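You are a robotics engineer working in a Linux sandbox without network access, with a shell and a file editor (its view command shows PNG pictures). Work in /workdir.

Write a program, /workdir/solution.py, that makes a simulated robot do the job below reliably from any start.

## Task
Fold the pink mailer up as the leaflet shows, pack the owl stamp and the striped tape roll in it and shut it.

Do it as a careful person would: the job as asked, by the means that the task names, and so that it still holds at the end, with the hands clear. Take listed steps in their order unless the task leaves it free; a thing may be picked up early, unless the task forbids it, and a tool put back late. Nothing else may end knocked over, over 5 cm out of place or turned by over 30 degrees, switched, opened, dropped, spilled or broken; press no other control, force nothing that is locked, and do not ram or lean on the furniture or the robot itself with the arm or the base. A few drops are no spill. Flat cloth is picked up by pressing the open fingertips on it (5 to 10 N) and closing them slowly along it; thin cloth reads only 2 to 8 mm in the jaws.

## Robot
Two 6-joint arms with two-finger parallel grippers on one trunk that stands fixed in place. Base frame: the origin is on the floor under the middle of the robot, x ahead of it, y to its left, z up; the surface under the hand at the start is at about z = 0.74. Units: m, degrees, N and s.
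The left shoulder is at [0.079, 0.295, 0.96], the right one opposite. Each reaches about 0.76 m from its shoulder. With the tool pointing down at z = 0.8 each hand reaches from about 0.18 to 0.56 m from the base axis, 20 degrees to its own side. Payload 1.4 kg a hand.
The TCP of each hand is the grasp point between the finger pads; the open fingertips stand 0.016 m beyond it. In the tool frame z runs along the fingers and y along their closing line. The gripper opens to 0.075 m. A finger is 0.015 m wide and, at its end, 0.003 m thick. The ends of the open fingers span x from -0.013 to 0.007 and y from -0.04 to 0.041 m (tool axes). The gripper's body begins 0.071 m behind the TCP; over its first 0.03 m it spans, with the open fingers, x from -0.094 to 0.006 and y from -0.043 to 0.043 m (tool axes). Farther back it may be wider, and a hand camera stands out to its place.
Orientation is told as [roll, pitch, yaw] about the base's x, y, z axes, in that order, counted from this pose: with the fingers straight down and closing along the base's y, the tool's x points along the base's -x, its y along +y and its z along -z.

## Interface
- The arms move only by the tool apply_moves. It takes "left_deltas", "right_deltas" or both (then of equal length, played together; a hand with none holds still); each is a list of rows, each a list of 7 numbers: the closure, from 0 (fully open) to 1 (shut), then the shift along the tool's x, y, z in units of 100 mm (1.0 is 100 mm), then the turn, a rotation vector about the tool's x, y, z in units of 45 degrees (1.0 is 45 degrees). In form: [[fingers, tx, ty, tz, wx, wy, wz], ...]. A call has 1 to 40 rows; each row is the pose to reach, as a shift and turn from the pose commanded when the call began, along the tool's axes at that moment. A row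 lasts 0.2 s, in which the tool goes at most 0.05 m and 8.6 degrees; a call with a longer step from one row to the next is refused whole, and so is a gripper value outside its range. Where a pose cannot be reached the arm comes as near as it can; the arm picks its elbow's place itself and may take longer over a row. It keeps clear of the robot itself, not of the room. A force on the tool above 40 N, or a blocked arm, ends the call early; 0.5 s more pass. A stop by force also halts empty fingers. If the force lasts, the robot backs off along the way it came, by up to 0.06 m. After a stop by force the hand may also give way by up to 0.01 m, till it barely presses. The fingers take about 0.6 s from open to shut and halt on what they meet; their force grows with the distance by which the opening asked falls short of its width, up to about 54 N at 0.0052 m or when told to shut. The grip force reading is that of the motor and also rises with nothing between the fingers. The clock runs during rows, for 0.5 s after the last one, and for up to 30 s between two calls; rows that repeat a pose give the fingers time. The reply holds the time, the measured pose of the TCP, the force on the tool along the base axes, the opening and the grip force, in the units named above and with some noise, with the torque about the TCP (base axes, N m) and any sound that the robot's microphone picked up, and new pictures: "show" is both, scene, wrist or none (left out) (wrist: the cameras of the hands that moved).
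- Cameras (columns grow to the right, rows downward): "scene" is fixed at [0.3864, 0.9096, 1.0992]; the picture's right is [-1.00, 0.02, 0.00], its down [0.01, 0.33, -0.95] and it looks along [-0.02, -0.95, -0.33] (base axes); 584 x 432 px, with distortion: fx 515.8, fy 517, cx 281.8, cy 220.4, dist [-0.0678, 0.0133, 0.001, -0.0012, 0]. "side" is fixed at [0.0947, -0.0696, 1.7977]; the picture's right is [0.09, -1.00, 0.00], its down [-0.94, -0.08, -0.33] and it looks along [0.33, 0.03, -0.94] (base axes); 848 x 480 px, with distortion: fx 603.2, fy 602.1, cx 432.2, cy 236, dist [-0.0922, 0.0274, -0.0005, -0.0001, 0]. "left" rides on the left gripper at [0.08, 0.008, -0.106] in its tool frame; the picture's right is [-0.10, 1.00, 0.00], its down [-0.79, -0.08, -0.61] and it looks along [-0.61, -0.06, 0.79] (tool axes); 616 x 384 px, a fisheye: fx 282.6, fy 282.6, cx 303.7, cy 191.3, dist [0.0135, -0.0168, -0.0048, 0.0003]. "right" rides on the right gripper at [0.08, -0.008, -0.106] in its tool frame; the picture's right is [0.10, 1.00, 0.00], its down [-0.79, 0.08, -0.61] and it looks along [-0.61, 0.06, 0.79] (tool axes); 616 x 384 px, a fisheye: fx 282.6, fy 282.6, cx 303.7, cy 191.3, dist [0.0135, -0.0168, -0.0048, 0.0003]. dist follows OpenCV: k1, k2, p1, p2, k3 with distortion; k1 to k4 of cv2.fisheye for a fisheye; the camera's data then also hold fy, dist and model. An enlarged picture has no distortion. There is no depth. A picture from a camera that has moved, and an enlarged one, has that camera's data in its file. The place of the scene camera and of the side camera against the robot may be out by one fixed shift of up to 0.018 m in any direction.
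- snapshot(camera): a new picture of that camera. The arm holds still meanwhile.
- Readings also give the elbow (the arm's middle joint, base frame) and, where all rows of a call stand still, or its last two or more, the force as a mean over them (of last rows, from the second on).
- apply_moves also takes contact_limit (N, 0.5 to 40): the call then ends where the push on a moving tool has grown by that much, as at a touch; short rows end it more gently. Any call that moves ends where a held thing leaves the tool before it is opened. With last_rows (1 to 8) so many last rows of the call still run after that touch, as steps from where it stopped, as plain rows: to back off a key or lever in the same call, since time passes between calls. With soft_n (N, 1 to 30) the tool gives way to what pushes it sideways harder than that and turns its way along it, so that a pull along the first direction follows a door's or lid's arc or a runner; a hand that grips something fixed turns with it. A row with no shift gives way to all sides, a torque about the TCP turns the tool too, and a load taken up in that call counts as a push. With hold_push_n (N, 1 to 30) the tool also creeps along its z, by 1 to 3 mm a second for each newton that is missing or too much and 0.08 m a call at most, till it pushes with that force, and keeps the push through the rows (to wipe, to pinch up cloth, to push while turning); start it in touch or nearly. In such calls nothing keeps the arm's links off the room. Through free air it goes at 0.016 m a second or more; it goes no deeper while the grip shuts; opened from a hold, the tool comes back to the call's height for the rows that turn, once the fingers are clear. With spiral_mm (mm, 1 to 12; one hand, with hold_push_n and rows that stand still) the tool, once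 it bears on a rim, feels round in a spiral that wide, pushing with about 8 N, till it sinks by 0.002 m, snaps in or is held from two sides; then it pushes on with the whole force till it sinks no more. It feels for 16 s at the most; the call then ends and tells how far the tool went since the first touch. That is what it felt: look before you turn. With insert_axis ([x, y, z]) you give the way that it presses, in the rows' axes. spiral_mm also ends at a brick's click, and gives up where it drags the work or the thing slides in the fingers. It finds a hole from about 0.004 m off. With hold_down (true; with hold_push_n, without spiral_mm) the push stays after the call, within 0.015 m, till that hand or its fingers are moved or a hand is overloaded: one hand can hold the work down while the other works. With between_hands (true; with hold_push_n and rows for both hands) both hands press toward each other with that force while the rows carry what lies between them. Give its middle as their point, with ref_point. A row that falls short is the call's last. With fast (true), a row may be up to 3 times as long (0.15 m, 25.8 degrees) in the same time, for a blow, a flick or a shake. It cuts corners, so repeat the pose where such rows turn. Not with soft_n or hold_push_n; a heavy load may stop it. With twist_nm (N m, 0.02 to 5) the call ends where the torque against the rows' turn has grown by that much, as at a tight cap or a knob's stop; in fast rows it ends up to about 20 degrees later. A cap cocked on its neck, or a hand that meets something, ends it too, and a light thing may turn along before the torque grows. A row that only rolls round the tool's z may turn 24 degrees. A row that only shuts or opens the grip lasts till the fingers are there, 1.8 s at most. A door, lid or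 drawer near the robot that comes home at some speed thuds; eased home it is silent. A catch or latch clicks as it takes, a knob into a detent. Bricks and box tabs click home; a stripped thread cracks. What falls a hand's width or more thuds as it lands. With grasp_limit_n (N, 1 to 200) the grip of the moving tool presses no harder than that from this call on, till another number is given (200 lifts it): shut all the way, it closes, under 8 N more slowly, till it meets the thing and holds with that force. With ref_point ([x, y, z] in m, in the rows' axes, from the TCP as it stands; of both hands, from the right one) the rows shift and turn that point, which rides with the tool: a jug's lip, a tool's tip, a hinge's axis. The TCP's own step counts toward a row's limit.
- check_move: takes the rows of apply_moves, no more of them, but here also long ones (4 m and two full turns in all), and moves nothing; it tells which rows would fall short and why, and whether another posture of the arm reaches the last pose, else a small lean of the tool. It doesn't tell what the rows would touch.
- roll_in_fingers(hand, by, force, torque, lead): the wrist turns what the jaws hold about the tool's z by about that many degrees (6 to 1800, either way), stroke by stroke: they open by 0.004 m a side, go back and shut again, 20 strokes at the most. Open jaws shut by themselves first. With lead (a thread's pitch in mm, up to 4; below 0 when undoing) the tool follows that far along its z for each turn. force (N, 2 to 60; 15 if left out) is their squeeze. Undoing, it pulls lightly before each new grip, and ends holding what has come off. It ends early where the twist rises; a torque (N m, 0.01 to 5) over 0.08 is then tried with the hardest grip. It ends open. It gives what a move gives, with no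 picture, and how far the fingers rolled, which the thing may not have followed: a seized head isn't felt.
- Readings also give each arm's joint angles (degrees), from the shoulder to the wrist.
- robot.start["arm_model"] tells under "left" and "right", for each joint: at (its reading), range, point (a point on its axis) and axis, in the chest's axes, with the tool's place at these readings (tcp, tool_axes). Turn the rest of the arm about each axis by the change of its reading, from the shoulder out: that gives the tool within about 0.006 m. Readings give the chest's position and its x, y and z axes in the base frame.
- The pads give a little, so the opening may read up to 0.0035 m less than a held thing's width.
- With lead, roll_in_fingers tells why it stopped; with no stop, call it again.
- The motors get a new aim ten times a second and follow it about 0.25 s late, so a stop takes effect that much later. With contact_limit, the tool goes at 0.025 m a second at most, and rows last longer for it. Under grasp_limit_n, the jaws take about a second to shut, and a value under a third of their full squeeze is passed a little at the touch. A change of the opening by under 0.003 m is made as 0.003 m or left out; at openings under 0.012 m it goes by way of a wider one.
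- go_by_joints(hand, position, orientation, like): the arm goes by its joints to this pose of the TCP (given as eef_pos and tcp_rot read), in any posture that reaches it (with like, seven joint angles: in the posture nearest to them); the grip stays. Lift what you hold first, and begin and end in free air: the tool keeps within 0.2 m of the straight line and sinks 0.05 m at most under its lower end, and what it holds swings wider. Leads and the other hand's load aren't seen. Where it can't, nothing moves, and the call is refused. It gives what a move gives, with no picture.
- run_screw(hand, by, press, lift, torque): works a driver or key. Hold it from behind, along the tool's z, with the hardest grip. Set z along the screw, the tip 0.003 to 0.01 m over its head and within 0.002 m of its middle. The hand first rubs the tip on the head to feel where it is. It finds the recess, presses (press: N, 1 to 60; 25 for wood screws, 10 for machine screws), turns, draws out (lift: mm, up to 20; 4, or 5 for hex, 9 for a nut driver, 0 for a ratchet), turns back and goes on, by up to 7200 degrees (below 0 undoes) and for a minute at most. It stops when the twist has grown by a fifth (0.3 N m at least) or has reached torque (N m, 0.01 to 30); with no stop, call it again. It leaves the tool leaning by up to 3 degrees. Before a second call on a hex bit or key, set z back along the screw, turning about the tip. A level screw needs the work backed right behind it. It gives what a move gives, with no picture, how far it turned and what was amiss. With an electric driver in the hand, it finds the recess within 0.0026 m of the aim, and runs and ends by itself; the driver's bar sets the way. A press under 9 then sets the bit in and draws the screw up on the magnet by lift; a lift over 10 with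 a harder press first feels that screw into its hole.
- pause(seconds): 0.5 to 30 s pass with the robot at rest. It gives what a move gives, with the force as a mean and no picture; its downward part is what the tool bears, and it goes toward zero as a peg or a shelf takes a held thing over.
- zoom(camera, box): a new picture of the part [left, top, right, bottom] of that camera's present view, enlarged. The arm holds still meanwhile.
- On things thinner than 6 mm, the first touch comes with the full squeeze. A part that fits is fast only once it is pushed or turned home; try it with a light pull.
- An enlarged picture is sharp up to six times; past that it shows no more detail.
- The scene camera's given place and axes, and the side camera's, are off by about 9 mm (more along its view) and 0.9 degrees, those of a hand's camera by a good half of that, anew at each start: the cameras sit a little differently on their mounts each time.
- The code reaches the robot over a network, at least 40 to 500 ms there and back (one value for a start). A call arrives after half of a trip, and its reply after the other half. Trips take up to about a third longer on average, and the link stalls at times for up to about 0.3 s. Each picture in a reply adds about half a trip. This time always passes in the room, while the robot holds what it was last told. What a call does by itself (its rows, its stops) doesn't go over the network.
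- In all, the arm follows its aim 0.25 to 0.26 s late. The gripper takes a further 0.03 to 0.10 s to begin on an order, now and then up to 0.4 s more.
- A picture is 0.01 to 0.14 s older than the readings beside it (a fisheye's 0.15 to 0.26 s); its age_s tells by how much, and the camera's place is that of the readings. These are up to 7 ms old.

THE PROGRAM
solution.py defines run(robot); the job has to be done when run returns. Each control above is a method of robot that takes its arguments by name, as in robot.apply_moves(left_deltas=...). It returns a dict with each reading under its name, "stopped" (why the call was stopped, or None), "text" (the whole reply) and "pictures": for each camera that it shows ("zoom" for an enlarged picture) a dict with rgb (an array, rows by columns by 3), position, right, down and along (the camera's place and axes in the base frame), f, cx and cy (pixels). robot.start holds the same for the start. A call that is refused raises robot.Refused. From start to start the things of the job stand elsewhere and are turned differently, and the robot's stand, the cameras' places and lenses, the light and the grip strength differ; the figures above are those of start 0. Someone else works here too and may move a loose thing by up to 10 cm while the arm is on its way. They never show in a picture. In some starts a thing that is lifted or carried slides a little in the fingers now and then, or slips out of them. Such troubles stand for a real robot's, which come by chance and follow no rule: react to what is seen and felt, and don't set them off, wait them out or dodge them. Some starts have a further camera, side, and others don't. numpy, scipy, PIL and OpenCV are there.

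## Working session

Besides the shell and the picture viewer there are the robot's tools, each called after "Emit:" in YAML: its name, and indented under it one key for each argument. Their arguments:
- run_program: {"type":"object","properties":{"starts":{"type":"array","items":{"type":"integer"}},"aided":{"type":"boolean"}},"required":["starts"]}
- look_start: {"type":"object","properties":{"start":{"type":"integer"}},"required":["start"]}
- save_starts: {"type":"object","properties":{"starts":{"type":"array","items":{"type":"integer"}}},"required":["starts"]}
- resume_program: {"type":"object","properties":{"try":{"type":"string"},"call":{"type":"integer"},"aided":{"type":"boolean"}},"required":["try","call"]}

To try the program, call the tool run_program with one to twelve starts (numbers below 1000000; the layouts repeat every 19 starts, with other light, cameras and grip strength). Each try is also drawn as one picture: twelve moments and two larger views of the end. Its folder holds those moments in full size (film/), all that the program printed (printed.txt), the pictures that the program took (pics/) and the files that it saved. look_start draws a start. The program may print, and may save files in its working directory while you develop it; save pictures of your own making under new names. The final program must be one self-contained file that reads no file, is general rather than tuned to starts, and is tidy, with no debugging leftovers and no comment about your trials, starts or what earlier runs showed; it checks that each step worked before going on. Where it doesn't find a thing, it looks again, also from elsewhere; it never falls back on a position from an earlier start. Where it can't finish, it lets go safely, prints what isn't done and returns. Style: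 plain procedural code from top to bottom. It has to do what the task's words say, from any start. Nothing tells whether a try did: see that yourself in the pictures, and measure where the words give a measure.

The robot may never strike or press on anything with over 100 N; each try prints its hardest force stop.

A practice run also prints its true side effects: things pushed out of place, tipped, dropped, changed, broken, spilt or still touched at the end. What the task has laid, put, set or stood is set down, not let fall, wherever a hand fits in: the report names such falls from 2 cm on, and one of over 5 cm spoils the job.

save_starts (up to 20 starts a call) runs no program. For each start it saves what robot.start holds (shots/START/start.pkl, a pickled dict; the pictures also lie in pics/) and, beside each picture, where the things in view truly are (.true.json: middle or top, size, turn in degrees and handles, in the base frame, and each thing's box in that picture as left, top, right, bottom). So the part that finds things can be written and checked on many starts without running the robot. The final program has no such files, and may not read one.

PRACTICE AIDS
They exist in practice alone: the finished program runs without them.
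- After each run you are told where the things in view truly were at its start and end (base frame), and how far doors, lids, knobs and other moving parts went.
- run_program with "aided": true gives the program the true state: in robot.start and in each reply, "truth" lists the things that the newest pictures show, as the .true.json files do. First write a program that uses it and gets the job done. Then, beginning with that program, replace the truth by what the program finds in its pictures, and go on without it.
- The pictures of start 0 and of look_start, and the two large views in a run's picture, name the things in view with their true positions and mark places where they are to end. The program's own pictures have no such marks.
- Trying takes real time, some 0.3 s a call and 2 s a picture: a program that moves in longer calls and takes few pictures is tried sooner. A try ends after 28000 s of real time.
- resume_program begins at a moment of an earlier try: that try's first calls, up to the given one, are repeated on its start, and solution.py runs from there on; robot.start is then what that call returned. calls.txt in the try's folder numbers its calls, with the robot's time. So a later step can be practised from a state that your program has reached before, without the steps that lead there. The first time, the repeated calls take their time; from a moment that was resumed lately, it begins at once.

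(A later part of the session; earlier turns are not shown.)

```bash
cd /workdir/dev/p; cat see.py place.py
```

```text
# ---------------------------------------------------------------- looking

FOLD_RANGES = {'back ear': (0, 120), 'front ear': (-50, 120), 'front wall': (0, 110), 'back wall': (0, 96), 'inner wall': (0, 40),
               'lid wing': (0, 120), 'tuck flap': (0, 100), 'lid': (-10, 100)}
MOVED = (0.17, 0.17, 35)


def furnish(without=None):
    """Gathers points on the things that stand round the mailer."""
    S.things = cKDTree(np.concatenate([NOTHING, *[apply(flat_pose(*place), SHAPES[k].body) for k, place in S.places.items() if k != without]]))


def overview():
    """Whole pictures from all cameras, with the free hands out of the way."""
    for h in HANDS:
        if not S.holding[h]:
            park(h)
    return [view_of(k, note(S.robot.snapshot(camera=k))['pictures'][k], S.last) for k in (*S.fixed, *HANDS)]


def glance(point, turn=0, hands=HANDS):
    """A view from a hand that is brought over a point in the mailer's frame; turn picks another side to look from."""
    def ways(yaw, lean):
        R = rot(UP, yaw) @ frame(-UP, U) @ rot(V, lean)
        return [way(point, R, 0., (0.01, 0, 0.15))], abs(lean) * 1e-4 + 0.004 * (1 - cs(yaw - turn)[0])
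    found = best(S.box, [(options(ways, product(range(0, 360, 30), range(-30, 31, 15)), card_but(), hands=hands), None)])
    if found is None:
        raise Trouble('no place to look from')
    park(OTHER[found.worker.hand])
    travel(found.worker.hand, found.worker.ways[0])
    return picture(found.worker.hand)


def survey():
    """Finds the mailer and what stands round it, and sees that both hands' cameras have it in sight."""
    views = overview()
    for view in views:
        S.box = flat_pose(*locate([view], mailer_shape(), (0.4, 0.1, -90), (0.3, 0.4, 180), 20000)[0])
        found = take_in(views)
        if found:
            break
    else:
        raise Trouble('the mailer is not to be seen')
    S.edge = table_edge(found)
    S.places['leaflet'], _ = locate(found, SHAPES['leaflet'], (0.7, 0.15, 0), (0.2, 0.35, 35), 20000)
    for h in set(HANDS) - {view.name for view in found}:
        found += take_in([glance(0.05 * UP, hands=[h])])
    find_tray(found)


def find_tray(views):
    known = 'tray' in S.places
    place, scores = locate(views, SHAPES['tray'], *((S.places['tray'], (0.11, 0.11, 30)) if known else ((0.42, -0.1, 0), (0.28, 0.32, 90))), 8000)
    print('   tray', np.round(place * [1000, 1000, 1]), scores.round(2), item_truth('tray'))  #D
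    if scores.max() > 0.4 or not known:
        S.places['tray'] = place
    for name in ITEMS:
        if name not in S.packed:
            find_item(views, name, S.places['tray'], 0.16)
    furnish()
    show_places()  #D


def find_item(views, name, middle, span):
    """Looks for a thing round a place and tells whether it shows there."""
    places = [locate([view], SHAPES[name], middle, (span, span, 180), int(3000 + 3e5 * span ** 2)) for view in views]
    place, (score,) = max(places, key=lambda found: found[1][0])
    print('   item', name[:4], *['%s%s%.2f' % (v.name[0], np.round(p * [1000, 1000, 1]), s[0]) for v, (p, s) in zip(views, places)], item_truth(name))  #D
    if score > 0.5:
        S.places[name] = place
    return score > 0.5


def outline_share(view, without=()):
    """How much of the mailer's outline shows where it is thought to be."""
    e = visible_edges(view, S.box, S.angles, ~np.isin(list(PANELS), without))
    if not len(e.points):
        return 0.
    clear = e.free & (sample(view.features, e.at[None])[0, :, 3] < 0.3)
    return (clear & (match_edges(view, e, 4, True)[1] > 0)).sum() / max(clear.sum(), 30)


def lock(view, without, span=None):
    """Tries a view by itself, after a search within a span if one is given; where the outline fits, notes how its camera stands."""
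    before, reaches = deepcopy((S.box, S.angles, S.offset, S.spread)), (20, 14, 9, 6, 4, 3)
    if span:
        view.guess = np.linalg.inv(flat_pose(*locate([view], mailer_shape(without), flat_place(S.box), span, 5000)[0])) @ view.camera
        reaches = (200, 100, *reaches)
        loosen(0.05, 15)
    observe([view], reaches)
    view.share = outline_share(view, without)  #D
    view.guess = np.linalg.inv(S.box) @ view.camera if outline_share(view, without) > 0.6 else None
    (S.box, S.angles, S.offset, S.spread), view.error = before, np.zeros(6)
    place_camera(view)
    return view.guess is not None


def likely_folds(name):
    """The angles at which a fold may be found; a side's three folds are sought together."""
    if 'outer wall' in name:
        tops = {rest: np.interp(rest, [30, 75, 115, 180], [0, 48, 48, 80]) for rest in range(12, 185, 6)}
        return [dict(zip(carried(name), (a, top, rest - top))) for a in range(2, 91, 4) for rest, top in tops.items() if rest < 40 + 1.7 * a]
    low, high = FOLD_RANGES[name.replace('left ', '').replace('right ', '')]
    return [{name: a} for a in range(low, high + 1, 2)]


def take_in(views, folds=()):
    """Brings the mailer's place and some of its folds up to date; gives the views in which it was found."""
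    without = [k for name in folds for k in carried(name)]
    for h in {view.name for view in views} & set(HANDS):
        age_offsets(h)
    lost = [view for view in views if not lock(view, without)]
    if any([lock(view, without, MOVED) for view in lost]):
        loosen(0.04, 10)
    found, spread = [view for view in views if view.guess is not None], S.spread.copy()
    observe(found, (200, 100, 6, 4, 3))
    if found and folds:
        S.spread = spread
        S.seen = {name: scan(found, name, likely_folds(name)) for name in folds}
        observe(found, (6, 4, 3))
    told(views, lost, folds)  #D
    return found


def look(*cameras, folds=()):
    return take_in([picture(name) for name in cameras], folds)


def check(h, *folds):
    """Sees where the mailer has got to and how some folds have set."""
    loosen(0.006, 2.5)
    if not look(h, *S.fixed, *([] if S.holding[OTHER[h]] else [OTHER[h]]), folds=folds):
        raise Trouble('the mailer is not to be seen')


def still_there(h):
    """Has a hand look at the mailer, and the other cameras too if it sees too little."""
    before = S.box
    if not (look(h) or look(*S.fixed, OTHER[h])) or apart(before, S.box)[0] > 0.015 or apart(before, S.box)[1] > 6:
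        raise Trouble('the mailer is not where it was')


def approach(o):
    """Brings a hand to the first waypoint of an option, has it look from there and lays the waypoints out anew."""
    go_line(o)  #D
    S.tried.append(label(o.hand, o))
    if not S.holding[OTHER[o.hand]]:
        park(OTHER[o.hand])
    travel(o.hand, o.ways[0])
    still_there(o.hand)
    o.ways = o.make(*o.choice)[0] or o.ways
    return o.hand, o.ways


def free_hands():
    """Both hands stop pushing, open a little and draw back; a thing that is being carried is kept."""
    for h in HANDS:
        S.trim[h], S.holding[h] = np.zeros(6), None
        here = np.linalg.inv(S.box) @ true_pose(h)
        if here[2, 3] < 0.25:
            free = way(apply(here, TIP), here[:3, :3], S.grip[h] if S.carrying == h else grip_for(S.last[h + '_opening'] + 0.012))
            try:
                follow(0.008, limit=None if S.carrying == h else 200, **{h: [free, free, free, shifted(free, 0.03 * UP - 0.045 * here[:3, 2])]})
            except Trouble as trouble:
                print(trouble)


# ---------------------------------------------------------------- taking hold

CARD = 2 * HALF
LEANS = range(-30, 41, 10)


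def press_ways(spot, across, grip, sign, lean, force):
    """Two fingertips come down on flat card and press it."""
    R = frame(rot(across, lean) @ -UP, sign * np.cross(across, UP))
    tip = corner(R, -UP) * [1, 0, 1]
    ways = [way(spot + z * UP, R, grip, tip) for z in (0.05, 0.012, CARD)]
    return ways + [pushing(ways[-1], -force * UP)], abs(lean) * 1e-4


def clamp_ways(name, at, sign, lean, force=0, most=180):
    """The fingers take an upright panel by its faces, from above, and press it down; they lean it back to the most that it may stand at."""
    hinge, out, up, axis = crease(name, at)
    along, normal = rot(axis, S.angles[name]) @ out, rot(axis, S.angles[name]) @ up
    R = frame(rot(normal, lean) @ -along, sign * axis)
    place = hinge + (PANELS[name].length - 0.023) * along
    ways = [way(place + z * along, R, 0.55) for z in (0.05, 0.034, 0)] + [way(place, R, 1.), way(place, R, 1., force=-force * along)]
    back, spring = rot(axis, min(0, most - S.angles[name])), 0.4 * np.clip(S.angles[name] - most, 0, 8)
    return ways + [way(hinge + back @ (place - hinge), back @ R, 1., force=-force * along - spring * normal)], abs(lean) * 1.2e-4


def hold(o):
    h, ways = approach(o)
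    settle(h, ways[1], 0.002)
    follow(0.005, rest=1, **{h: ways[2:]})
    S.holding[h] = ways[-2::-1]
    line('hold', h, ways[1].point)  #D


def let_go(h):
    ways, S.holding[h] = S.holding[h], None
    follow(0.01, **{h: ways})


# ---------------------------------------------------------------- placing the mailer

CLEAR = 0.018
WORKSPACE = np.array([[0.24, -0.08, -175], [0.5, 0.32, -5]])
HANDY = np.array([0.39, 0.13, -90])


def card_room(places):
    """How far the mailer stays from the things round it, and its base from the table's edge, at each of some places."""
    M = np.array(list(panel_frames(np.eye(4), S.angles).values()))[EDGE_PANEL[::3]]
    dots = laid_out(np.einsum('nij,nj->ni', M[:, :3, :3], EDGE_POINTS[::3]) + M[:, :3, 3], places)
    base = laid_out(border(0.088, 0.052, 0, 2) if S.angles['back wall'] > 20 else border(0.06, 0.05, 0, 2) + 0.055 * V, places)
    return np.minimum(S.things.query(dots, distance_upper_bound=0.03)[0].min(1), base[..., 0].min(1) - S.edge + 0.008)


def route_to(goal):
    """Places through which the mailer can slide to a goal without brushing anything, or None."""
    here = flat_place(S.box)
    need = min(CLEAR, card_room(here[None])[0]) - 0.004
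    middles = [(here + goal) / 2, np.r_[goal[:2], here[2]], np.r_[here[:2], goal[2]]]
    for aside, middle in product([(0, 0, 0), (0, 0.04, 0), (-0.03, 0.02, 0), (-0.03, 0.07, 0)], middles):
        legs = [(here, middle + aside), (middle + aside, goal)]
        path = np.concatenate([np.linspace(a, b, 2 + int(np.abs((b - a) / [0.012, 0.012, 4]).max()))[1:] for a, b in legs])
        if card_room(path).min() >= need:
            return path


def better_place(jobs, least_cost, top):
    """The route to a place where one of the jobs can be done with more merit than that, or None."""
    here, path = flat_place(S.box), None
    places = np.random.default_rng(0).uniform(*WORKSPACE, (4000, 3))
    if not handles():
        places[:, 2] = here[2]
    places = places[card_room(places) > CLEAR]
    scale = [0.025, 0.025, 6e-5]
    effort = np.linalg.norm((places - here) * scale, axis=1) + np.linalg.norm((places - HANDY) * scale, axis=1) - np.linalg.norm((here - HANDY) * scale)
    for count, i in enumerate(np.argsort(effort)):
        if merit(ROOMY, least_cost) - effort[i] < top or path is not None and count > 250:
            break
        found = best(flat_pose(*places[i]), jobs)
        if found and found.merit - effort[i] > top:
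            route = route_to(places[i])
            if route is not None:
                path, top = route, found.merit - effort[i]
                S.why = 'room %.0f cost %.0f/%.0f n%d' % (found.room * 1000, found.cost * 1000, least_cost * 1000, count)  #D
    return path


def plan(make_jobs):
    """Chooses one of some jobs and the hands' ways for it, after moving the mailer if the arms lack room where it lies."""
    for moves_left in range(4, -1, -1):
        jobs = [job for job in make_jobs() if [] not in job]
        found = best(S.box, jobs)
        least_cost = min([sum(min(group.options[0].cost for group in side) for side in job if side) for job in jobs], default=0)
        if not jobs or not moves_left or found and found.merit > merit(0.012, least_cost + 0.004):
            break
        if moves_left == 4:
            find_tray(overview())
        path = better_place(jobs, least_cost, found.merit + 0.003 if found else -np.inf)
        if path is None:
            break
        print('  move', np.round(flat_place(S.box), 3), '->', np.round(path[-1], 3), S.why, 'from', found and '%.0f cost %.0f' % (found.room * 1000, found.cost * 1000))  #D
        carry([flat_pose(*place) for place in path])
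    if found is None:
        raise Trouble('no room for the hands')
    S.room = found.room  #D
    return found.worker, found.helper


def handles():
    """Places on upright panels by which the mailer can be taken."""
    if S.angles['front wall'] > 65:
        return [('front wall', at) for at in (-0.04, -0.02, 0.02, 0.04)]
    return [(name, 0.0775) for name in BACK_EARS if S.angles[name] > 65]


def taken_along(M, w):
    M = np.linalg.inv(S.box) @ M
    return way(apply(M @ w.pose, w.point), M[:3, :3] @ w.pose[:3, :3], w.grip, w.point, w.force)


def carry_ways(name, at, sign, lean, path):
    ways, _ = clamp_ways(name, at, sign, lean)
    return ways[:4] + [taken_along(M, ways[3]) for M in path] + [taken_along(path[-1], w) for w in ways[2::-1]], 0.01 * (1 + ways[0].pose[2, 2])


def drag_ways(turn, sign, lean, path):
    """With nothing to take hold of, the shut fingers press on the blank's middle and slide it."""
    ways, cost = press_ways(np.array([0, 0.06, 0]), rot(UP, turn) @ U, 1., sign, lean, 9)
    pull = pushing(ways[3], ways[3].force + 7 * unit((np.linalg.inv(S.box) @ path[-1])[:3, 3]))
    return ways + [taken_along(M, pull) for M in path] + [taken_along(path[-1], w) for w in ways[::-1]], cost


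def carry(path):
    """Slides the mailer along a path, or as far along it as one grasp allows."""
    for share in (1, 0.7, 0.45, 0.25):
        part = path[:int(np.ceil(len(path) * share))]
        ways = [group for name, at in handles() for group in options(carry_ways, product([name], [at], (1, -1), range(-45, 46, 15), [part]), moved=card_but([name]))]
        found = best(S.box, [(ways or options(drag_ways, product(range(0, 180, 30), (1, -1), (-15, 0, 15), [part]), moved=card_but()), None)])
        if found and found.room > 0.005:
            break
    if not found:
        raise Trouble('the mailer cannot be moved')
    S.room = found.room  #D
    h, ways = approach(found.worker)
    settle(h, ways[1], 0.002)
    follow(0.006, rest=1, **{h: ways[2:4]})
    before = true_pose(h)
    follow(0.012, 4, rest=1, **{h: ways[4:-3]})
    if handles():
        settle(h, ways[-4], 0.003)
    after = true_pose(h)
    line('carried', h, TIP)  #D
    follow(0.01, **{h: ways[-3:]})
    R = rotv(logr(after[:3, :3] @ before[:3, :3].T) * UP)
    S.box = T((apply(after, TIP) - R @ apply(before, TIP)) * [1, 1, 0], R) @ S.box
    loosen(0.008, 3)
    check(h)
```

```bash
cd /workdir/dev/p; cat ops.py
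```

```text
# ---------------------------------------------------------------- folding flaps

CREASE_STIFFNESS = 1.9


def kept(angle):
    """The fold that a crease keeps after it was bent this far."""
    return 0.575 * max(angle - 9, 0)


def moment(name, angle):
    """What it takes to hold a crease at this angle."""
    if name == 'front wall':
        return 0.22 * ramp(angle - S.angles[name], 0, 12)
    return CREASE_STIFFNESS * PANELS[name].width * np.radians(max(0, angle - max(S.angles[name], kept(angle))))


def side_of(name):
    return SIDE[name.split()[0]]


def flip_ways(name, at, sign, lean):
    hinge, out, _, axis = crease(name, at)
    behind = 0.01 if name in INNER_WALLS else 0.008
    span = PANELS[name].length + behind
    grip = grip_for(span + 0.005)
    R = rot(axis, -np.degrees(CARD / span) - 0.5) @ frame(rot(out, lean) @ -UP, sign * axis)
    finger = -np.sign(R[:, 1] @ out)
    tip = np.array([corner(R, -UP)[0], finger * HALF_OPEN * (1 - grip), 0.016])
    place = hinge - behind * out + HALF * UP
    ways = [way(place + z * UP, R, grip, tip) for z in (0.06, 0.005, -0.003)]
    ways.append(way(place + 0.25 * span * out - 0.002 * UP, R, grip, tip - 0.25 * span * finger * V, -17 * UP))
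    tip = tip * [1, 0, 1] + finger * (span / 2 + 0.001) * V
    ways += [way(place - 0.001 * out, rot(axis, a) @ R, grip, tip, -17 * UP) for a in np.linspace(3, 45, 8)]
    return ways + [shifted(ways[-1], 0.04 * (UP - ways[-1].pose[:3, 2]))], abs(lean) * 1e-4


def flip(names):
    """One finger presses behind a flat flap's crease, the other grips its edge, and the hand tips the flap up."""
    def jobs():
        spots = {name: [0.0775] if name in BACK_EARS else [-0.028, 0.028] if name in INNER_WALLS else [-0.045, 0.045] for name in names}
        return [(options(flip_ways, product([name], spots[name], (1, -1), LEANS), card_but()), None) for name in names]

    o, _ = plan(jobs)
    S.folds = o.choice[:1]
    h, ways = approach(o)
    settle(h, ways[1])
    follow(0.003, rest=1, **{h: ways[2]})
    follow(0.005, rest=1, **{h: ways[3]})
    line('press', h, ways[1].point, h, ways[1].point * [1, -1, 1])  #D
    ways[3].grip += 0.25
    follow(rest=1, limit=11, **{h: ways[3]})
    line('grip', h, ways[4].point)  #D
    length = PANELS[o.choice[0]].length
    for w, gap in zip(ways[4:-1], np.interp(range(8), [0, 4, 7], [S.last[h + '_opening'] - 0.0015, length - 0.004, length - 0.006])):
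        w.grip = grip_for(gap)
    follow(0.02, 6.5, limit=20, **{h: ways[4:-1]})
    line('turn', h, ways[4].point)  #D
    R, wide = ways[-2].pose[:3, :3], min(S.last[h + '_opening'] / 2 + 0.004, HALF_OPEN)
    tip = ways[-2].point * [1, 0, 1] + np.sign(ways[-2].point[1]) * wide * V
    free = way(in_box(h, tip - np.sign(tip[1]) * 0.004 * V), R, grip_for(2 * wide), tip)
    follow(rest=1, limit=200, **{h: pushing(free, -6 * UP)})
    follow(**{h: [shifted(free, z * UP) for z in (0.015, 0.06)]})
    expect(o.choice[0], kept(38), 5)
    check(h, *S.folds)


def sweep_ways(name, at, tilt, lean, roll, end):
    """The shut fingers get under a raised flap, lift its edge with their side and push it over with their tip."""
    hinge, out, up, axis = crease(name, at)
    length, begin = PANELS[name].length, S.angles[name]
    R = frame(-up - np.tan(np.radians(tilt)) * out + np.tan(np.radians(lean)) * axis, -out) @ rot(UP, roll)
    tip = corner(np.eye(3), R.T @ rot(axis, 90 - tilt) @ up)
    shank = unit(np.array([0.0065 if tip[0] > 0.004 else tip[0] * 1.2, tip[1] * 2.2, 0]) - tip)
    rise = R @ shank
    steep = np.degrees(np.arctan2(rise @ up, rise @ out))
    floor = 0.002 + (R @ (tip - corner(R, -up))) @ up
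    ways = []
    for a in np.linspace(begin, end, 2 + int((end - begin) / 8)):
        along, normal = rot(axis, a) @ out, rot(axis, a) @ up
        if a < steep:
            deep = np.clip((length * along @ up - floor) / (rise @ up), 0.003, 0.013)
            point, radius, push = tip + shank * deep, length, rot(axis, steep) @ up
        else:
            point, radius, push = corner(R, normal), length - 0.013, normal
        ways.append(way(hinge + radius * along - HALF * normal, R, 1., point, moment(name, a) / radius * push / (push @ normal)))
    ways = [shifted(ways[0], 0.02 * out + 0.035 * up), shifted(ways[0], 0.015 * out + 0.002 * up), *ways]
    return ways if steep < 70 else None, steep * 2e-4 + abs(lean) * 1e-4


def sweep_job(name):
    if name == 'front wall':
        spots, end, holds = (-0.045, -0.025, 0.025, 0.045), 134, [(u * U + 0.032 * V, U) for u in (-0.04, 0, 0.04)]
    else:
        spots, end, holds = [0.0775], 165, [(-side_of(name) * u * U + 0.083 * V, across) for u in (0.01, 0.03, 0.05) for across in (U, V)]
    swept = [card_points(carried(name), **{name: a}) for a in (70, 100, 130, 150, 165)]
    return (options(sweep_ways, product([name], spots, (25, 35, 45), range(-30, 31, 15), range(-90, 91, 30), [end]), card_but(carried(name)), most=200),
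            options(press_ways, [(*spot, 0.6, sign, lean, 17) for spot, sign, lean in product(holds, (1, -1), range(-30, 31, 10))], card_but((), *swept)))


def sweep(names):
    """Folds a raised flap far over, so that it springs back to upright, while the other hand holds the blank down."""
    o, helper = plan(lambda: [sweep_job(name) for name in names])
    name, at, end = o.choice[0], o.choice[1], o.choice[-1]
    S.folds = carried(name)
    hold(helper)
    h, ways = approach(o)
    hinge, out, up, axis = crease(name, at)
    settle(h, ways[1], 0.0015)
    track(h, ways[2:])
    if name == 'front wall':
        # Its ears meet the blank now, so the wall takes a firm push and some time.
        last = ways[-1]
        follow(0.002, **{h: [way(hinge + rot(axis, a) @ (apply(last.pose, last.point) - hinge), last.pose[:3, :3], 1., last.point,
                                 min(12, 5 + a) * unit(-up - 0.35 * out)) for a in range(5, 26, 5)]})
        line('hard', h, last.point, helper.hand, TIP)  #D
        note(S.robot.pause(seconds=30))
        line('waited', h, last.point)  #D
        for ear in FRONT_EARS:
            expect(ear, -22, 10)
    S.trim[h] *= 0
    back = [pushing(w, w.force * t) for w, t in zip(ways[::-1], np.linspace(1, 0, 1 + int((end - kept(end) + 12) / 8)))]
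    follow(0.008, **{h: back + [shifted(back[-1], 0.015 * out + 0.01 * up), shifted(back[-1], 0.03 * out + 0.06 * up)]})
    expect(name, 89, 6)
    let_go(helper.hand)
    check(h, *S.folds)


def curl_ways(name, at, radius, sign, lean):
    """One open finger takes a flap round its upright crease; then both pinch it against the panel that it hangs on."""
    hinge, out, up, axis = crease(name, at)
    rising = axis * np.sign(axis @ UP)
    c, s = cs(lean)
    R = frame(-c * rising - s * out, sign * (c * out - s * rising))
    finger, ways = np.sign(R[:, 1] @ up), []
    ahead = R.T @ -out * 0.018 * np.tan(np.radians(max(0, 41 - lean))) * (sign > 0)
    for a in [*np.arange(S.angles[name], 150, 12), 158]:
        along, normal = rot(axis, a) @ out, rot(axis, a) @ up
        place = hinge + radius * along - HALF * normal
        grip = grip_for(radius + 0.018 if a < 100 else (place - hinge) @ up + HALF + 0.003 * ramp(a, 140, 100))
        push = moment(name, a) / radius * normal
        ways.append(way(place, R, grip, corner(R, normal, grip, finger) + ahead * ramp(a, 0, 25), push if a < 100 else (push @ out) * out))
    ways.append(way(hinge - radius * out + 0.003 * up, R, 1., corner(R, -out) * [1, 0, 1] + ahead))
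    behind = shifted(ways[0], (0.018 * cs(min(S.angles[name], 0))[1] - 0.011) * up)
    return [shifted(behind, -0.03 * R[:, 2] - 0.015 * up), shifted(behind, -0.015 * R[:, 2] - 0.005 * up), behind, *ways], 0.3 * np.linalg.norm(ahead)


def curl_job(name):
    at, radius, held, spots, force, most = ((-0.0856, 0.033, 'front wall', (0.022, 0.04), 12, 84) if name in FRONT_EARS
                                            else (0.1745, 0.038, 'tuck flap', (0, 0.02, 0.04), 2, 180))
    swept = [card_points([name], **{name: a}) for a in (45, 90, 135, 172)]
    touched = [name, PANELS[name].parent, held]
    holds = product([held], [-side_of(name) * u for u in spots], (1, -1), range(-60, 61, 15), [force], [most])
    return (options(curl_ways, product([name], [at], [radius], (1, -1), range(0, 91, 15)), card_but(touched), np.concatenate([card_points(touched), *swept])),
            options(clamp_ways, holds, card_but([held], *swept), card_points([held])))


def curl(names):
    """Folds a flap on an upright panel right over while the other hand steadies the panel."""
    o, helper = plan(lambda: [curl_job(name) for name in names])
    name, held = o.choice[0], helper.choice[0]
    S.folds, set_before = [held, name], S.angles[held]
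    hold(helper)
    expect(held, min(set_before, helper.choice[-1]), 3)
    check(helper.hand)
    h, ways = approach(o)
    follow(0.01, **{h: ways[1]})
    settle(h, ways[2], 0.002)
    track(h, ways[3:-1])
    follow(0.005, rest=3, **{h: ways[-1]})
    line('pinched', h, ways[-1].point, helper.hand, TIP)  #D
    S.trim[h] *= 0
    back = [pushing(w, NO_FORCE) for w in ways[3:-1][:-8:-1]]
    follow(0.008, **{h: back + [shifted(back[-1], -0.07 * back[-1].pose[:3, 2])]})
    let_go(helper.hand)
    expect(name, 93, 6)
    expect(held, set_before, 2)
    check(h, name)


# ---------------------------------------------------------------- back wall and sides

SQUARE = 89.5


def raise_ways(ear, sign, lean, fold, end):
    """The hand takes a back ear and turns the back wall up by it."""
    hinge, out, up, axis = crease(ear, 0.076)
    along, free, back = rot(axis, fold) @ out, rot(axis, S.angles[ear]) @ out, np.cross(up, U)
    c, s = cs(lean)
    R = frame(-c * along - s * back, sign * back)
    ways = [way(hinge + r * free, R, 0.5) for r in (0.07, 0.056)] + [way(hinge + 0.024 * along, R, grip) for grip in (0.5, 1.)]
    hinge, out, up, axis = crease('back wall', side_of(ear) * 0.085)
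    for a in np.linspace(S.angles['back wall'], end, 10)[1:]:
        pose, lever = swung(ways[3], hinge, axis, a - S.angles['back wall']).pose, np.interp(a, [50, 87], [0.06, 0.0264])
        at = hinge - lever * V
        ways.append(way(at, pose[:3, :3], 1., apply(np.linalg.inv(pose), at), -moment('back wall', a) / lever * UP))
    return ways, abs(fold - 88) * 1.5e-4 + max(0, 87 - end) * 1e-3


def raisings(ear, ends):
    moving = carried('back wall')
    return options(raise_ways, product([ear], (-1, 1), range(12, 61, 8), (100, 88, 76), ends), card_but(moving), moved=card_points(set(moving) - {ear}))


def raise_wall(o):
    h, ways = approach(o)
    settle(h, ways[1], 0.002)
    follow(0.005, rest=1, **{h: ways[2:4]})
    line('clamped', h, TIP)  #D
    follow(0.008, 3, rest=1, **{h: ways[4:]})
    line('raised %s' % np.round(apply(ways[-1].pose, TIP) * 1000), h, TIP)  #D
    return h, ways


def hold_wall_up(o):
    """Raises the back wall till it is seen to stand square, for else its ears are in the way of the sides."""
    h, ways = raise_wall(o)
    S.holding[h], w, (hinge, _, _, axis) = True, ways[-1], crease('back wall')
    expect('back wall', SQUARE, 3)
    expect(o.choice[0], o.choice[3], 4)
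    for _ in range(4):
        check(h, 'back wall')
        if abs(SQUARE - S.angles['back wall']) < 1.5:
            break
        w = swung(w, hinge, axis, np.clip(SQUARE - S.angles['back wall'], -5, 8))
        follow(0.004, 2, rest=1, **{h: w})
    if abs(SQUARE - S.angles['back wall']) > 5:
        raise Trouble('the back wall does not stand up')


def free_ear(h):
    """Opens a hand where it stands and draws it off the ear."""
    S.trim[h] *= 0
    here = np.linalg.inv(S.box) @ true_pose(h)
    free = way(apply(here, TIP), here[:3, :3], S.grip[h])
    follow(0.005, **{h: free})
    free.grip = 0.5
    follow(0.008, **{h: [free, free, shifted(free, -0.022 * here[:3, 2]), shifted(free, -0.032 * here[:3, 2] + 0.03 * UP)]})
    S.holding[h] = None


def crease_back_wall(_):
    """Stands the back wall up and lets it spring back half way."""
    o, _ = plan(lambda: [(raisings(ear, (87, 72)), None) for ear in BACK_EARS])
    S.folds, begin, end = ['back wall', o.choice[0]], S.angles['back wall'], o.choice[-1]
    h, ways = raise_wall(o)
    note(S.robot.pause(seconds=30))
    line('waited', h, TIP)  #D
    angles = np.linspace(begin, end, 10)
    follow(0.008, 3, **{h: [pushing(w, w.force * ramp(a, kept(end), end)) for w, a in zip(ways[:2:-1], angles[::-1]) if a > kept(end) - 4]})
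    line('down', h, TIP)  #D
    free_ear(h)
    expect('back wall', kept(end), 5)
    expect(o.choice[0], S.angles[o.choice[0]], 5)
    check(h, *S.folds)


def side_panels(side):
    return [side + k for k in (' outer wall', ' wall top', ' inner wall')]


# Stages of rolling a side: steps, the three folds, the finger's place on the inner wall, its push and the hand's tilt.
ROLL = [(2, 2, 9, 36, 0.047, 1.5, 45), (5, 48, 10, 36, 0.047, 1.2, 24), (4, 88, 3, 21, 0.008, 1.8, 20), (2, 92, 15, 36, 0.008, 9, 15),
        (6, 91, 102, 38, 0.010, 10, 9), (2, 90, 70, 27, 0.014, 4, 15), (2, 88, 64, 25, 0.05, 1.5, 15), (2, 90, 88, 32, 0.052, 2.8, 3),
        (3, 90, 96, 61, 0.054, 2.8, -6), (2, 90, 79, 89, 0.054, 0, -3), (2, 90, 70, 110, 0.054, 0, 0)]
SCRAPE = 5
DOUBLE_WALL = (0.0098, 0.0094)


def side_ways(side, at, sign, lean, steepest):
    """One finger lifts a side flap and takes it over the ears; the other comes down outside, and both pinch the double wall."""
    names, (outer, _, inner) = side_panels(side), [PANELS[k] for k in side_panels(side)]
    out, axis = outer.out, outer.axis
    upright, ways = frame(rot(out, lean) @ -UP, sign * axis), []
    finger = -np.sign(upright[:, 1] @ out)
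    now, stages = [S.angles[k] for k in names], [np.array([0, 0, 17, 0.047, 0, 45])]
    for steps, *stage in ROLL:
        stages += list(np.linspace(stages[-1], stage, steps + 1)[1:])
    if sum(now) < 100:
        stages = [[*now, *stages[0][3:]]] + [stage for stage in stages if sum(stage[:3]) > sum(now) + 4]
    else:
        # It has been rolled before and has sprung open: the outer finger stands it up again.
        stages = [stage for stage in stages[-10:-4] if sum(stage[1:3]) > sum(now[1:])] + stages[-4:]
        for a in np.linspace(min(now[0], 88), 90, 5):
            M, R = folded(names[0], a), rot(axis, -min(steepest, 15 + 0.7 * (90 - a))) @ upright
            ways.append(way(apply(M, outer.hinge + at * V + 0.05 * out - HALF * UP), R, 0.15, corner(R, M[:3, 2], 0.15, -finger), 1.5 * M[:3, 2]))
    for *folds, radius, force, tilt in stages:
        M, total = np.linalg.multi_dot([folded(k, a) for k, a in zip(names, folds)]), sum(folds)
        R, normal = rot(axis, -min(tilt, steepest)) @ upright, M[:3, 2]
        edge, shank = apply(M, inner.hinge + at * V + inner.length * out - HALF * UP), unit([0, 0.2 * finger, -1])
        if R @ shank @ normal > 0 and total < 90:
            floor = 0.002 + R @ (corner(R, normal) - corner(R, -UP)) @ UP
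            place, along = edge, shank * np.clip((edge[2] - floor) / (R @ shank)[2], 0.003, inner.length - radius)
        else:
            place, along = edge - (inner.length - radius) * M[:3, :3] @ out, 0
        grip = grip_for((outer.hinge - place) @ out / abs(R[:, 1] @ out) + np.interp(total, [185, 205, 250, 270], [0.01, 0.003, 0.002, 0.002]))
        ways.append(way(place, R, grip, corner(R, normal, grip, finger) + along, force * (normal if total < 180 else normal * UP)))
    ways[-1].grip = grip_for(DOUBLE_WALL[0])
    ways.append(pushing(ways[-1], -9 * UP))
    return [shifted(ways[0], 0.02 * out + 0.035 * UP), shifted(ways[0], 0.018 * out + 0.002 * UP), *ways], abs(lean) * 5e-5


def side_job(side):
    """Till a side locks the back wall, the other hand holds that up by its far ear; then it holds the box by a wall."""
    far, inside = OTHER[side], [side + ' front ear', side + ' back ear']
    choices = product([side], (-0.028, -0.014, 0, 0.014), (1, -1), range(-30, 31, 10), (30, 45))
    workers = options(side_ways, choices, card_but(side_panels(side) + inside, **{'back wall': SQUARE}))
    if far not in S.locked:
        return workers, raisings(far + ' back ear', [SQUARE])
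    front = product(['front wall'], [SIDE[far] * u for u in (0.02, 0.045)], (1, -1), range(-60, 61, 15), [10])
    flank = product([far + ' outer wall'], (-0.02, 0, 0.02), (1, -1), range(-60, 61, 15), [10])
    return workers, (options(clamp_ways, front, card_but(['front wall']), card_points(['front wall']))
                     + options(clamp_ways, flank, card_but(side_panels(far) + [far + ' front ear', far + ' back ear'])))


def roll_side(sides):
    """Rolls a side over the ears till its tab clicks into the slot."""
    o, helper = plan(lambda: [side_job(side) for side in sides])
    side = o.choice[0]
    S.folds = ['back wall', side + ' outer wall']
    if S.locked:
        hold(helper)
        check(helper.hand)
    else:
        hold_wall_up(helper)
    h, ways = approach(o)
    settle(h, ways[1], 0.0015)
    track(h, ways[2:-SCRAPE], 0.004)
    S.trim[h] *= 0.3
    S.clicks = 0
    for w in ways[-SCRAPE:-1]:
        follow(0.004, 3, rest=1, **{h: w})
        line('scrape %s g%.1f' % (np.round(apply(w.pose, w.point) * 1000), S.last[h + '_grasp_force']), h, w.point)  #D
    seat_tab(h, ways[-1].pose[:3, :3])
    for name, angle in zip(side_panels(side) + [side + ' front ear', side + ' back ear'], (90, 81, 99, 90, 90)):
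        expect(name, angle, 1.5)
    check(h, side + ' outer wall')
    if sum(S.angles[name] for name in side_panels(side)) < 255:
        raise Trouble('the side has sprung open')
    for name, angle in zip(side_panels(side), (90, 88, 92)):
        expect(name, angle, 1)
    for _ in range(3):
        press_top(side, h)
        if S.clicks:
            break
    else:
        raise Trouble('the tab has not clicked')
    (let_go if S.locked else free_ear)(helper.hand)
    S.locked.append(side)
    check(helper.hand)


def seat_tab(h, R):
    """The fingers slide down the loosely pinched double wall till its tab clicks into the slot."""
    S.trim[h] *= 0
    flat, low = in_box(h) * [1, 1, 0], corner(R, -UP)
    for i, gap in enumerate(DOUBLE_WALL):
        if S.clicks:
            break
        if i or in_box(h, low)[2] < 0.014:
            top = way(flat + 0.028 * UP, R, grip_for(0.016))
            follow(0.006, **{h: [way(in_box(h), R, top.grip), top]})
            follow(rest=2, **{h: way(flat + 0.028 * UP, R, grip_for(gap))})
        begin = in_box(h)[2]
        for force in (4, 7, 10, 13):
            follow(0.004, rest=1, **{h: way(flat + (begin - 0.007) * UP, R, grip_for(gap), force=-force * UP)})
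            line('slide %.1f %d g%.1f' % (gap * 1000, force, S.last[h + '_grasp_force']), h, TIP)  #D
            if in_box(h)[2] < begin - 0.007:
                break
        follow(0.01, **{h: way(in_box(h), R, grip_for(gap), force=-2 * UP)})
    free = way(in_box(h), R, grip_for(0.024))
    follow(0.01, **{h: [free, free, shifted(free, 0.075 * UP)]})


def press_top(side, h):
    """Presses the top of a double wall, which sends the tab right home."""
    spots = [SIDE[side] * 0.083 * U + v * V + 0.064 * UP for v in (-0.025, -0.01, 0.005)]
    presses = options(press_ways, product(spots, [V, U], [0.75, 1.], (1, -1), range(-30, 31, 10), [15]), card_but(side_panels(side)), hands=[h])
    found = [o for o in rated(presses, S.box) if (o.choice[1] is V) == (o.choice[2] < 1) and arm_room(o.balls, balls_now(OTHER[h])) > 0.008]
    if found:
        hold(found[0])
        let_go(h)


# ---------------------------------------------------------------- the lid

def bend_ways(at, sign, lean, turn, end=122):
    """The hand takes the tuck flap and turns it over, bearing down on the lid; it opens, and one finger presses the flap on."""
    ways, cost = clamp_ways('tuck flap', at, sign, lean)
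    hinge, out, up, axis = crease('tuck flap', at)
    fold = apply(np.linalg.inv(ways[3].pose), hinge)
    ways, held = ways[:4], ways[3].pose[:3, :3]
    for a in np.linspace(S.angles['tuck flap'], turn, 8):
        R = rot(axis, a - S.angles['tuck flap']) @ held
        ways.append(way(hinge + 0.004 * ramp(a, 0, 20) * up, R, 1., fold, -5 * out - 1.5 * ramp(a, 0, 20) * up))
    finger = -np.sign(held[:, 1] @ up)

    def on_flap(a, gap, force):
        along, normal = rot(axis, a) @ out, rot(axis, a) @ up
        tip = corner(R, -(rot(axis, turn) @ out), grip_for(gap), finger) * [1, 0, 1] + finger * gap / 2 * V
        return way(hinge + 0.015 * up + 0.039 * along - HALF * normal, R, grip_for(gap), tip, force * (-out - 0.3 * up))

    ways += [on_flap(a, 0.04, 4.5) for a in np.linspace(turn + 2, end + 9, 7)]
    ways += [on_flap(a, 0.04, force) for a, force in ((end - 10, 3), (end - 30, 1.5))] + [on_flap(55, 0.07, 0)]
    return ways + [shifted(ways[-1], 0.012 * out - 0.045 * R[:, 2])], cost + (75 - turn) * 3e-4


def bend_tuck(_):
    o, _ = plan(lambda: [(options(bend_ways, product((-0.04, 0, 0.04), (1, -1), range(-60, 61, 15), (60, 75)), card_but(['tuck flap'])), None)])
    S.folds = ['lid', 'tuck flap']
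    h, ways = approach(o)
    settle(h, ways[1], 0.002)
    follow(0.005, rest=1, **{h: ways[2:4]})
    follow(0.004, 3, **{h: ways[4:12]})
    line('turned', h, ways[11].point)  #D
    track(h, ways[12:19])
    note(S.robot.pause(seconds=20))
    line('waited', h, ways[18].point)  #D
    S.trim[h] *= 0
    follow(0.008, **{h: ways[19:]})
    expect('tuck flap', 66, 6)
    expect('lid', S.angles['lid'] + 7, 4)
    loosen(0.01, 2)
    check(h, *S.folds)


def on_lid(lid, tuck, name, v):
    """A point on the outside of the lid or of the tuck flap, with the lid this far over from upright."""
    M = folded('back wall', S.angles['back wall']) @ folded('lid', lid + 90 - S.angles['back wall'])
    return apply(M if name == 'lid' else M @ folded(name, tuck), v * V)


# Stages of shutting: the lid's lean, the tuck flap's fold and the push down.
SHUT = [(11, 78, 1.5), (15, 94, 2.5), (16, 106, 3), (17, 117, 3.5), (19, 128, 4), (28, 128, 4), (37, 128, 4.5), (46, 127, 4.5),
        (54, 124, 5), (61, 119, 5), (68, 114, 5.5), (75, 107, 5.5)]


def close_ways(at, sign, lean, reach):
    """One fingertip presses the tuck flap down; the other meets the lid, and both pinch them into a roof and lead it in."""
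    upright, ways = frame(rot(V, lean) @ -UP, sign * U), []
    rear = np.sign(upright[:, 1] @ V)
    lid, tuck = S.angles['lid'] + S.angles['back wall'] - 90, S.angles['tuck flap']

    def tips(place, tilt, gap, down, finger):
        return way(place + at * U, rot(U, tilt) @ upright, grip_for(gap), [corner(upright, -UP)[0], finger * gap / 2, 0.016], -down * UP)

    for a, t, down in [(lid, tuck, 0)] + [(max(a, lid + 3), max(t, tuck + 8) if a < 20 else t, down) for a, t, down in SHUT]:
        front = np.maximum(on_lid(a, t, 'tuck flap', 0.2495), [-1, -0.045, 0.069])
        span = on_lid(a, t, 'lid', 0.2135 - reach) - front
        tilt, gap = np.degrees(np.arctan2(span @ UP, span @ V)), np.linalg.norm(span) + 0.012 * ramp(t, 105, 80)
        ways.append(tips(front, max(tilt, -14), min(0.075, gap), down, -rear))
    for a, share in ((77, 0.8), (82, 0.4), (87, 0.1), (90, 0)):
        ways.append(tips(on_lid(a, 0, 'lid', 0.2135 - reach), tilt * share, gap + 0.012, 6, rear))
    return [shifted(ways[0], 0.035 * UP), shifted(ways[0], 0.008 * UP), *ways], abs(lean) * 1e-4


def close_lid(_):
    o, _ = plan(lambda: [(options(close_ways, product((-0.015, 0, 0.015), (1, -1), range(-30, 31, 15), [0.045]), card_but(carried('lid') + ['front wall'])), None)])
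    S.folds = ['lid', 'tuck flap']
    h, ways = approach(o)
    settle(h, ways[1], 0.002)
    track(h, ways[2:], 0.004)
    S.trim[h] *= 0
    follow(rest=2, **{h: pushing(ways[-1], -10 * UP)})
    line('pressed', h, ways[-1].point)  #D
    follow(0.01, **{h: [pushing(ways[-1], NO_FORCE), shifted(ways[-1], 0.06 * UP)]})
    expect('lid', 90, 3)
    expect('tuck flap', 89, 2)
    loosen(0.01, 2)
    check(h, 'lid')
```

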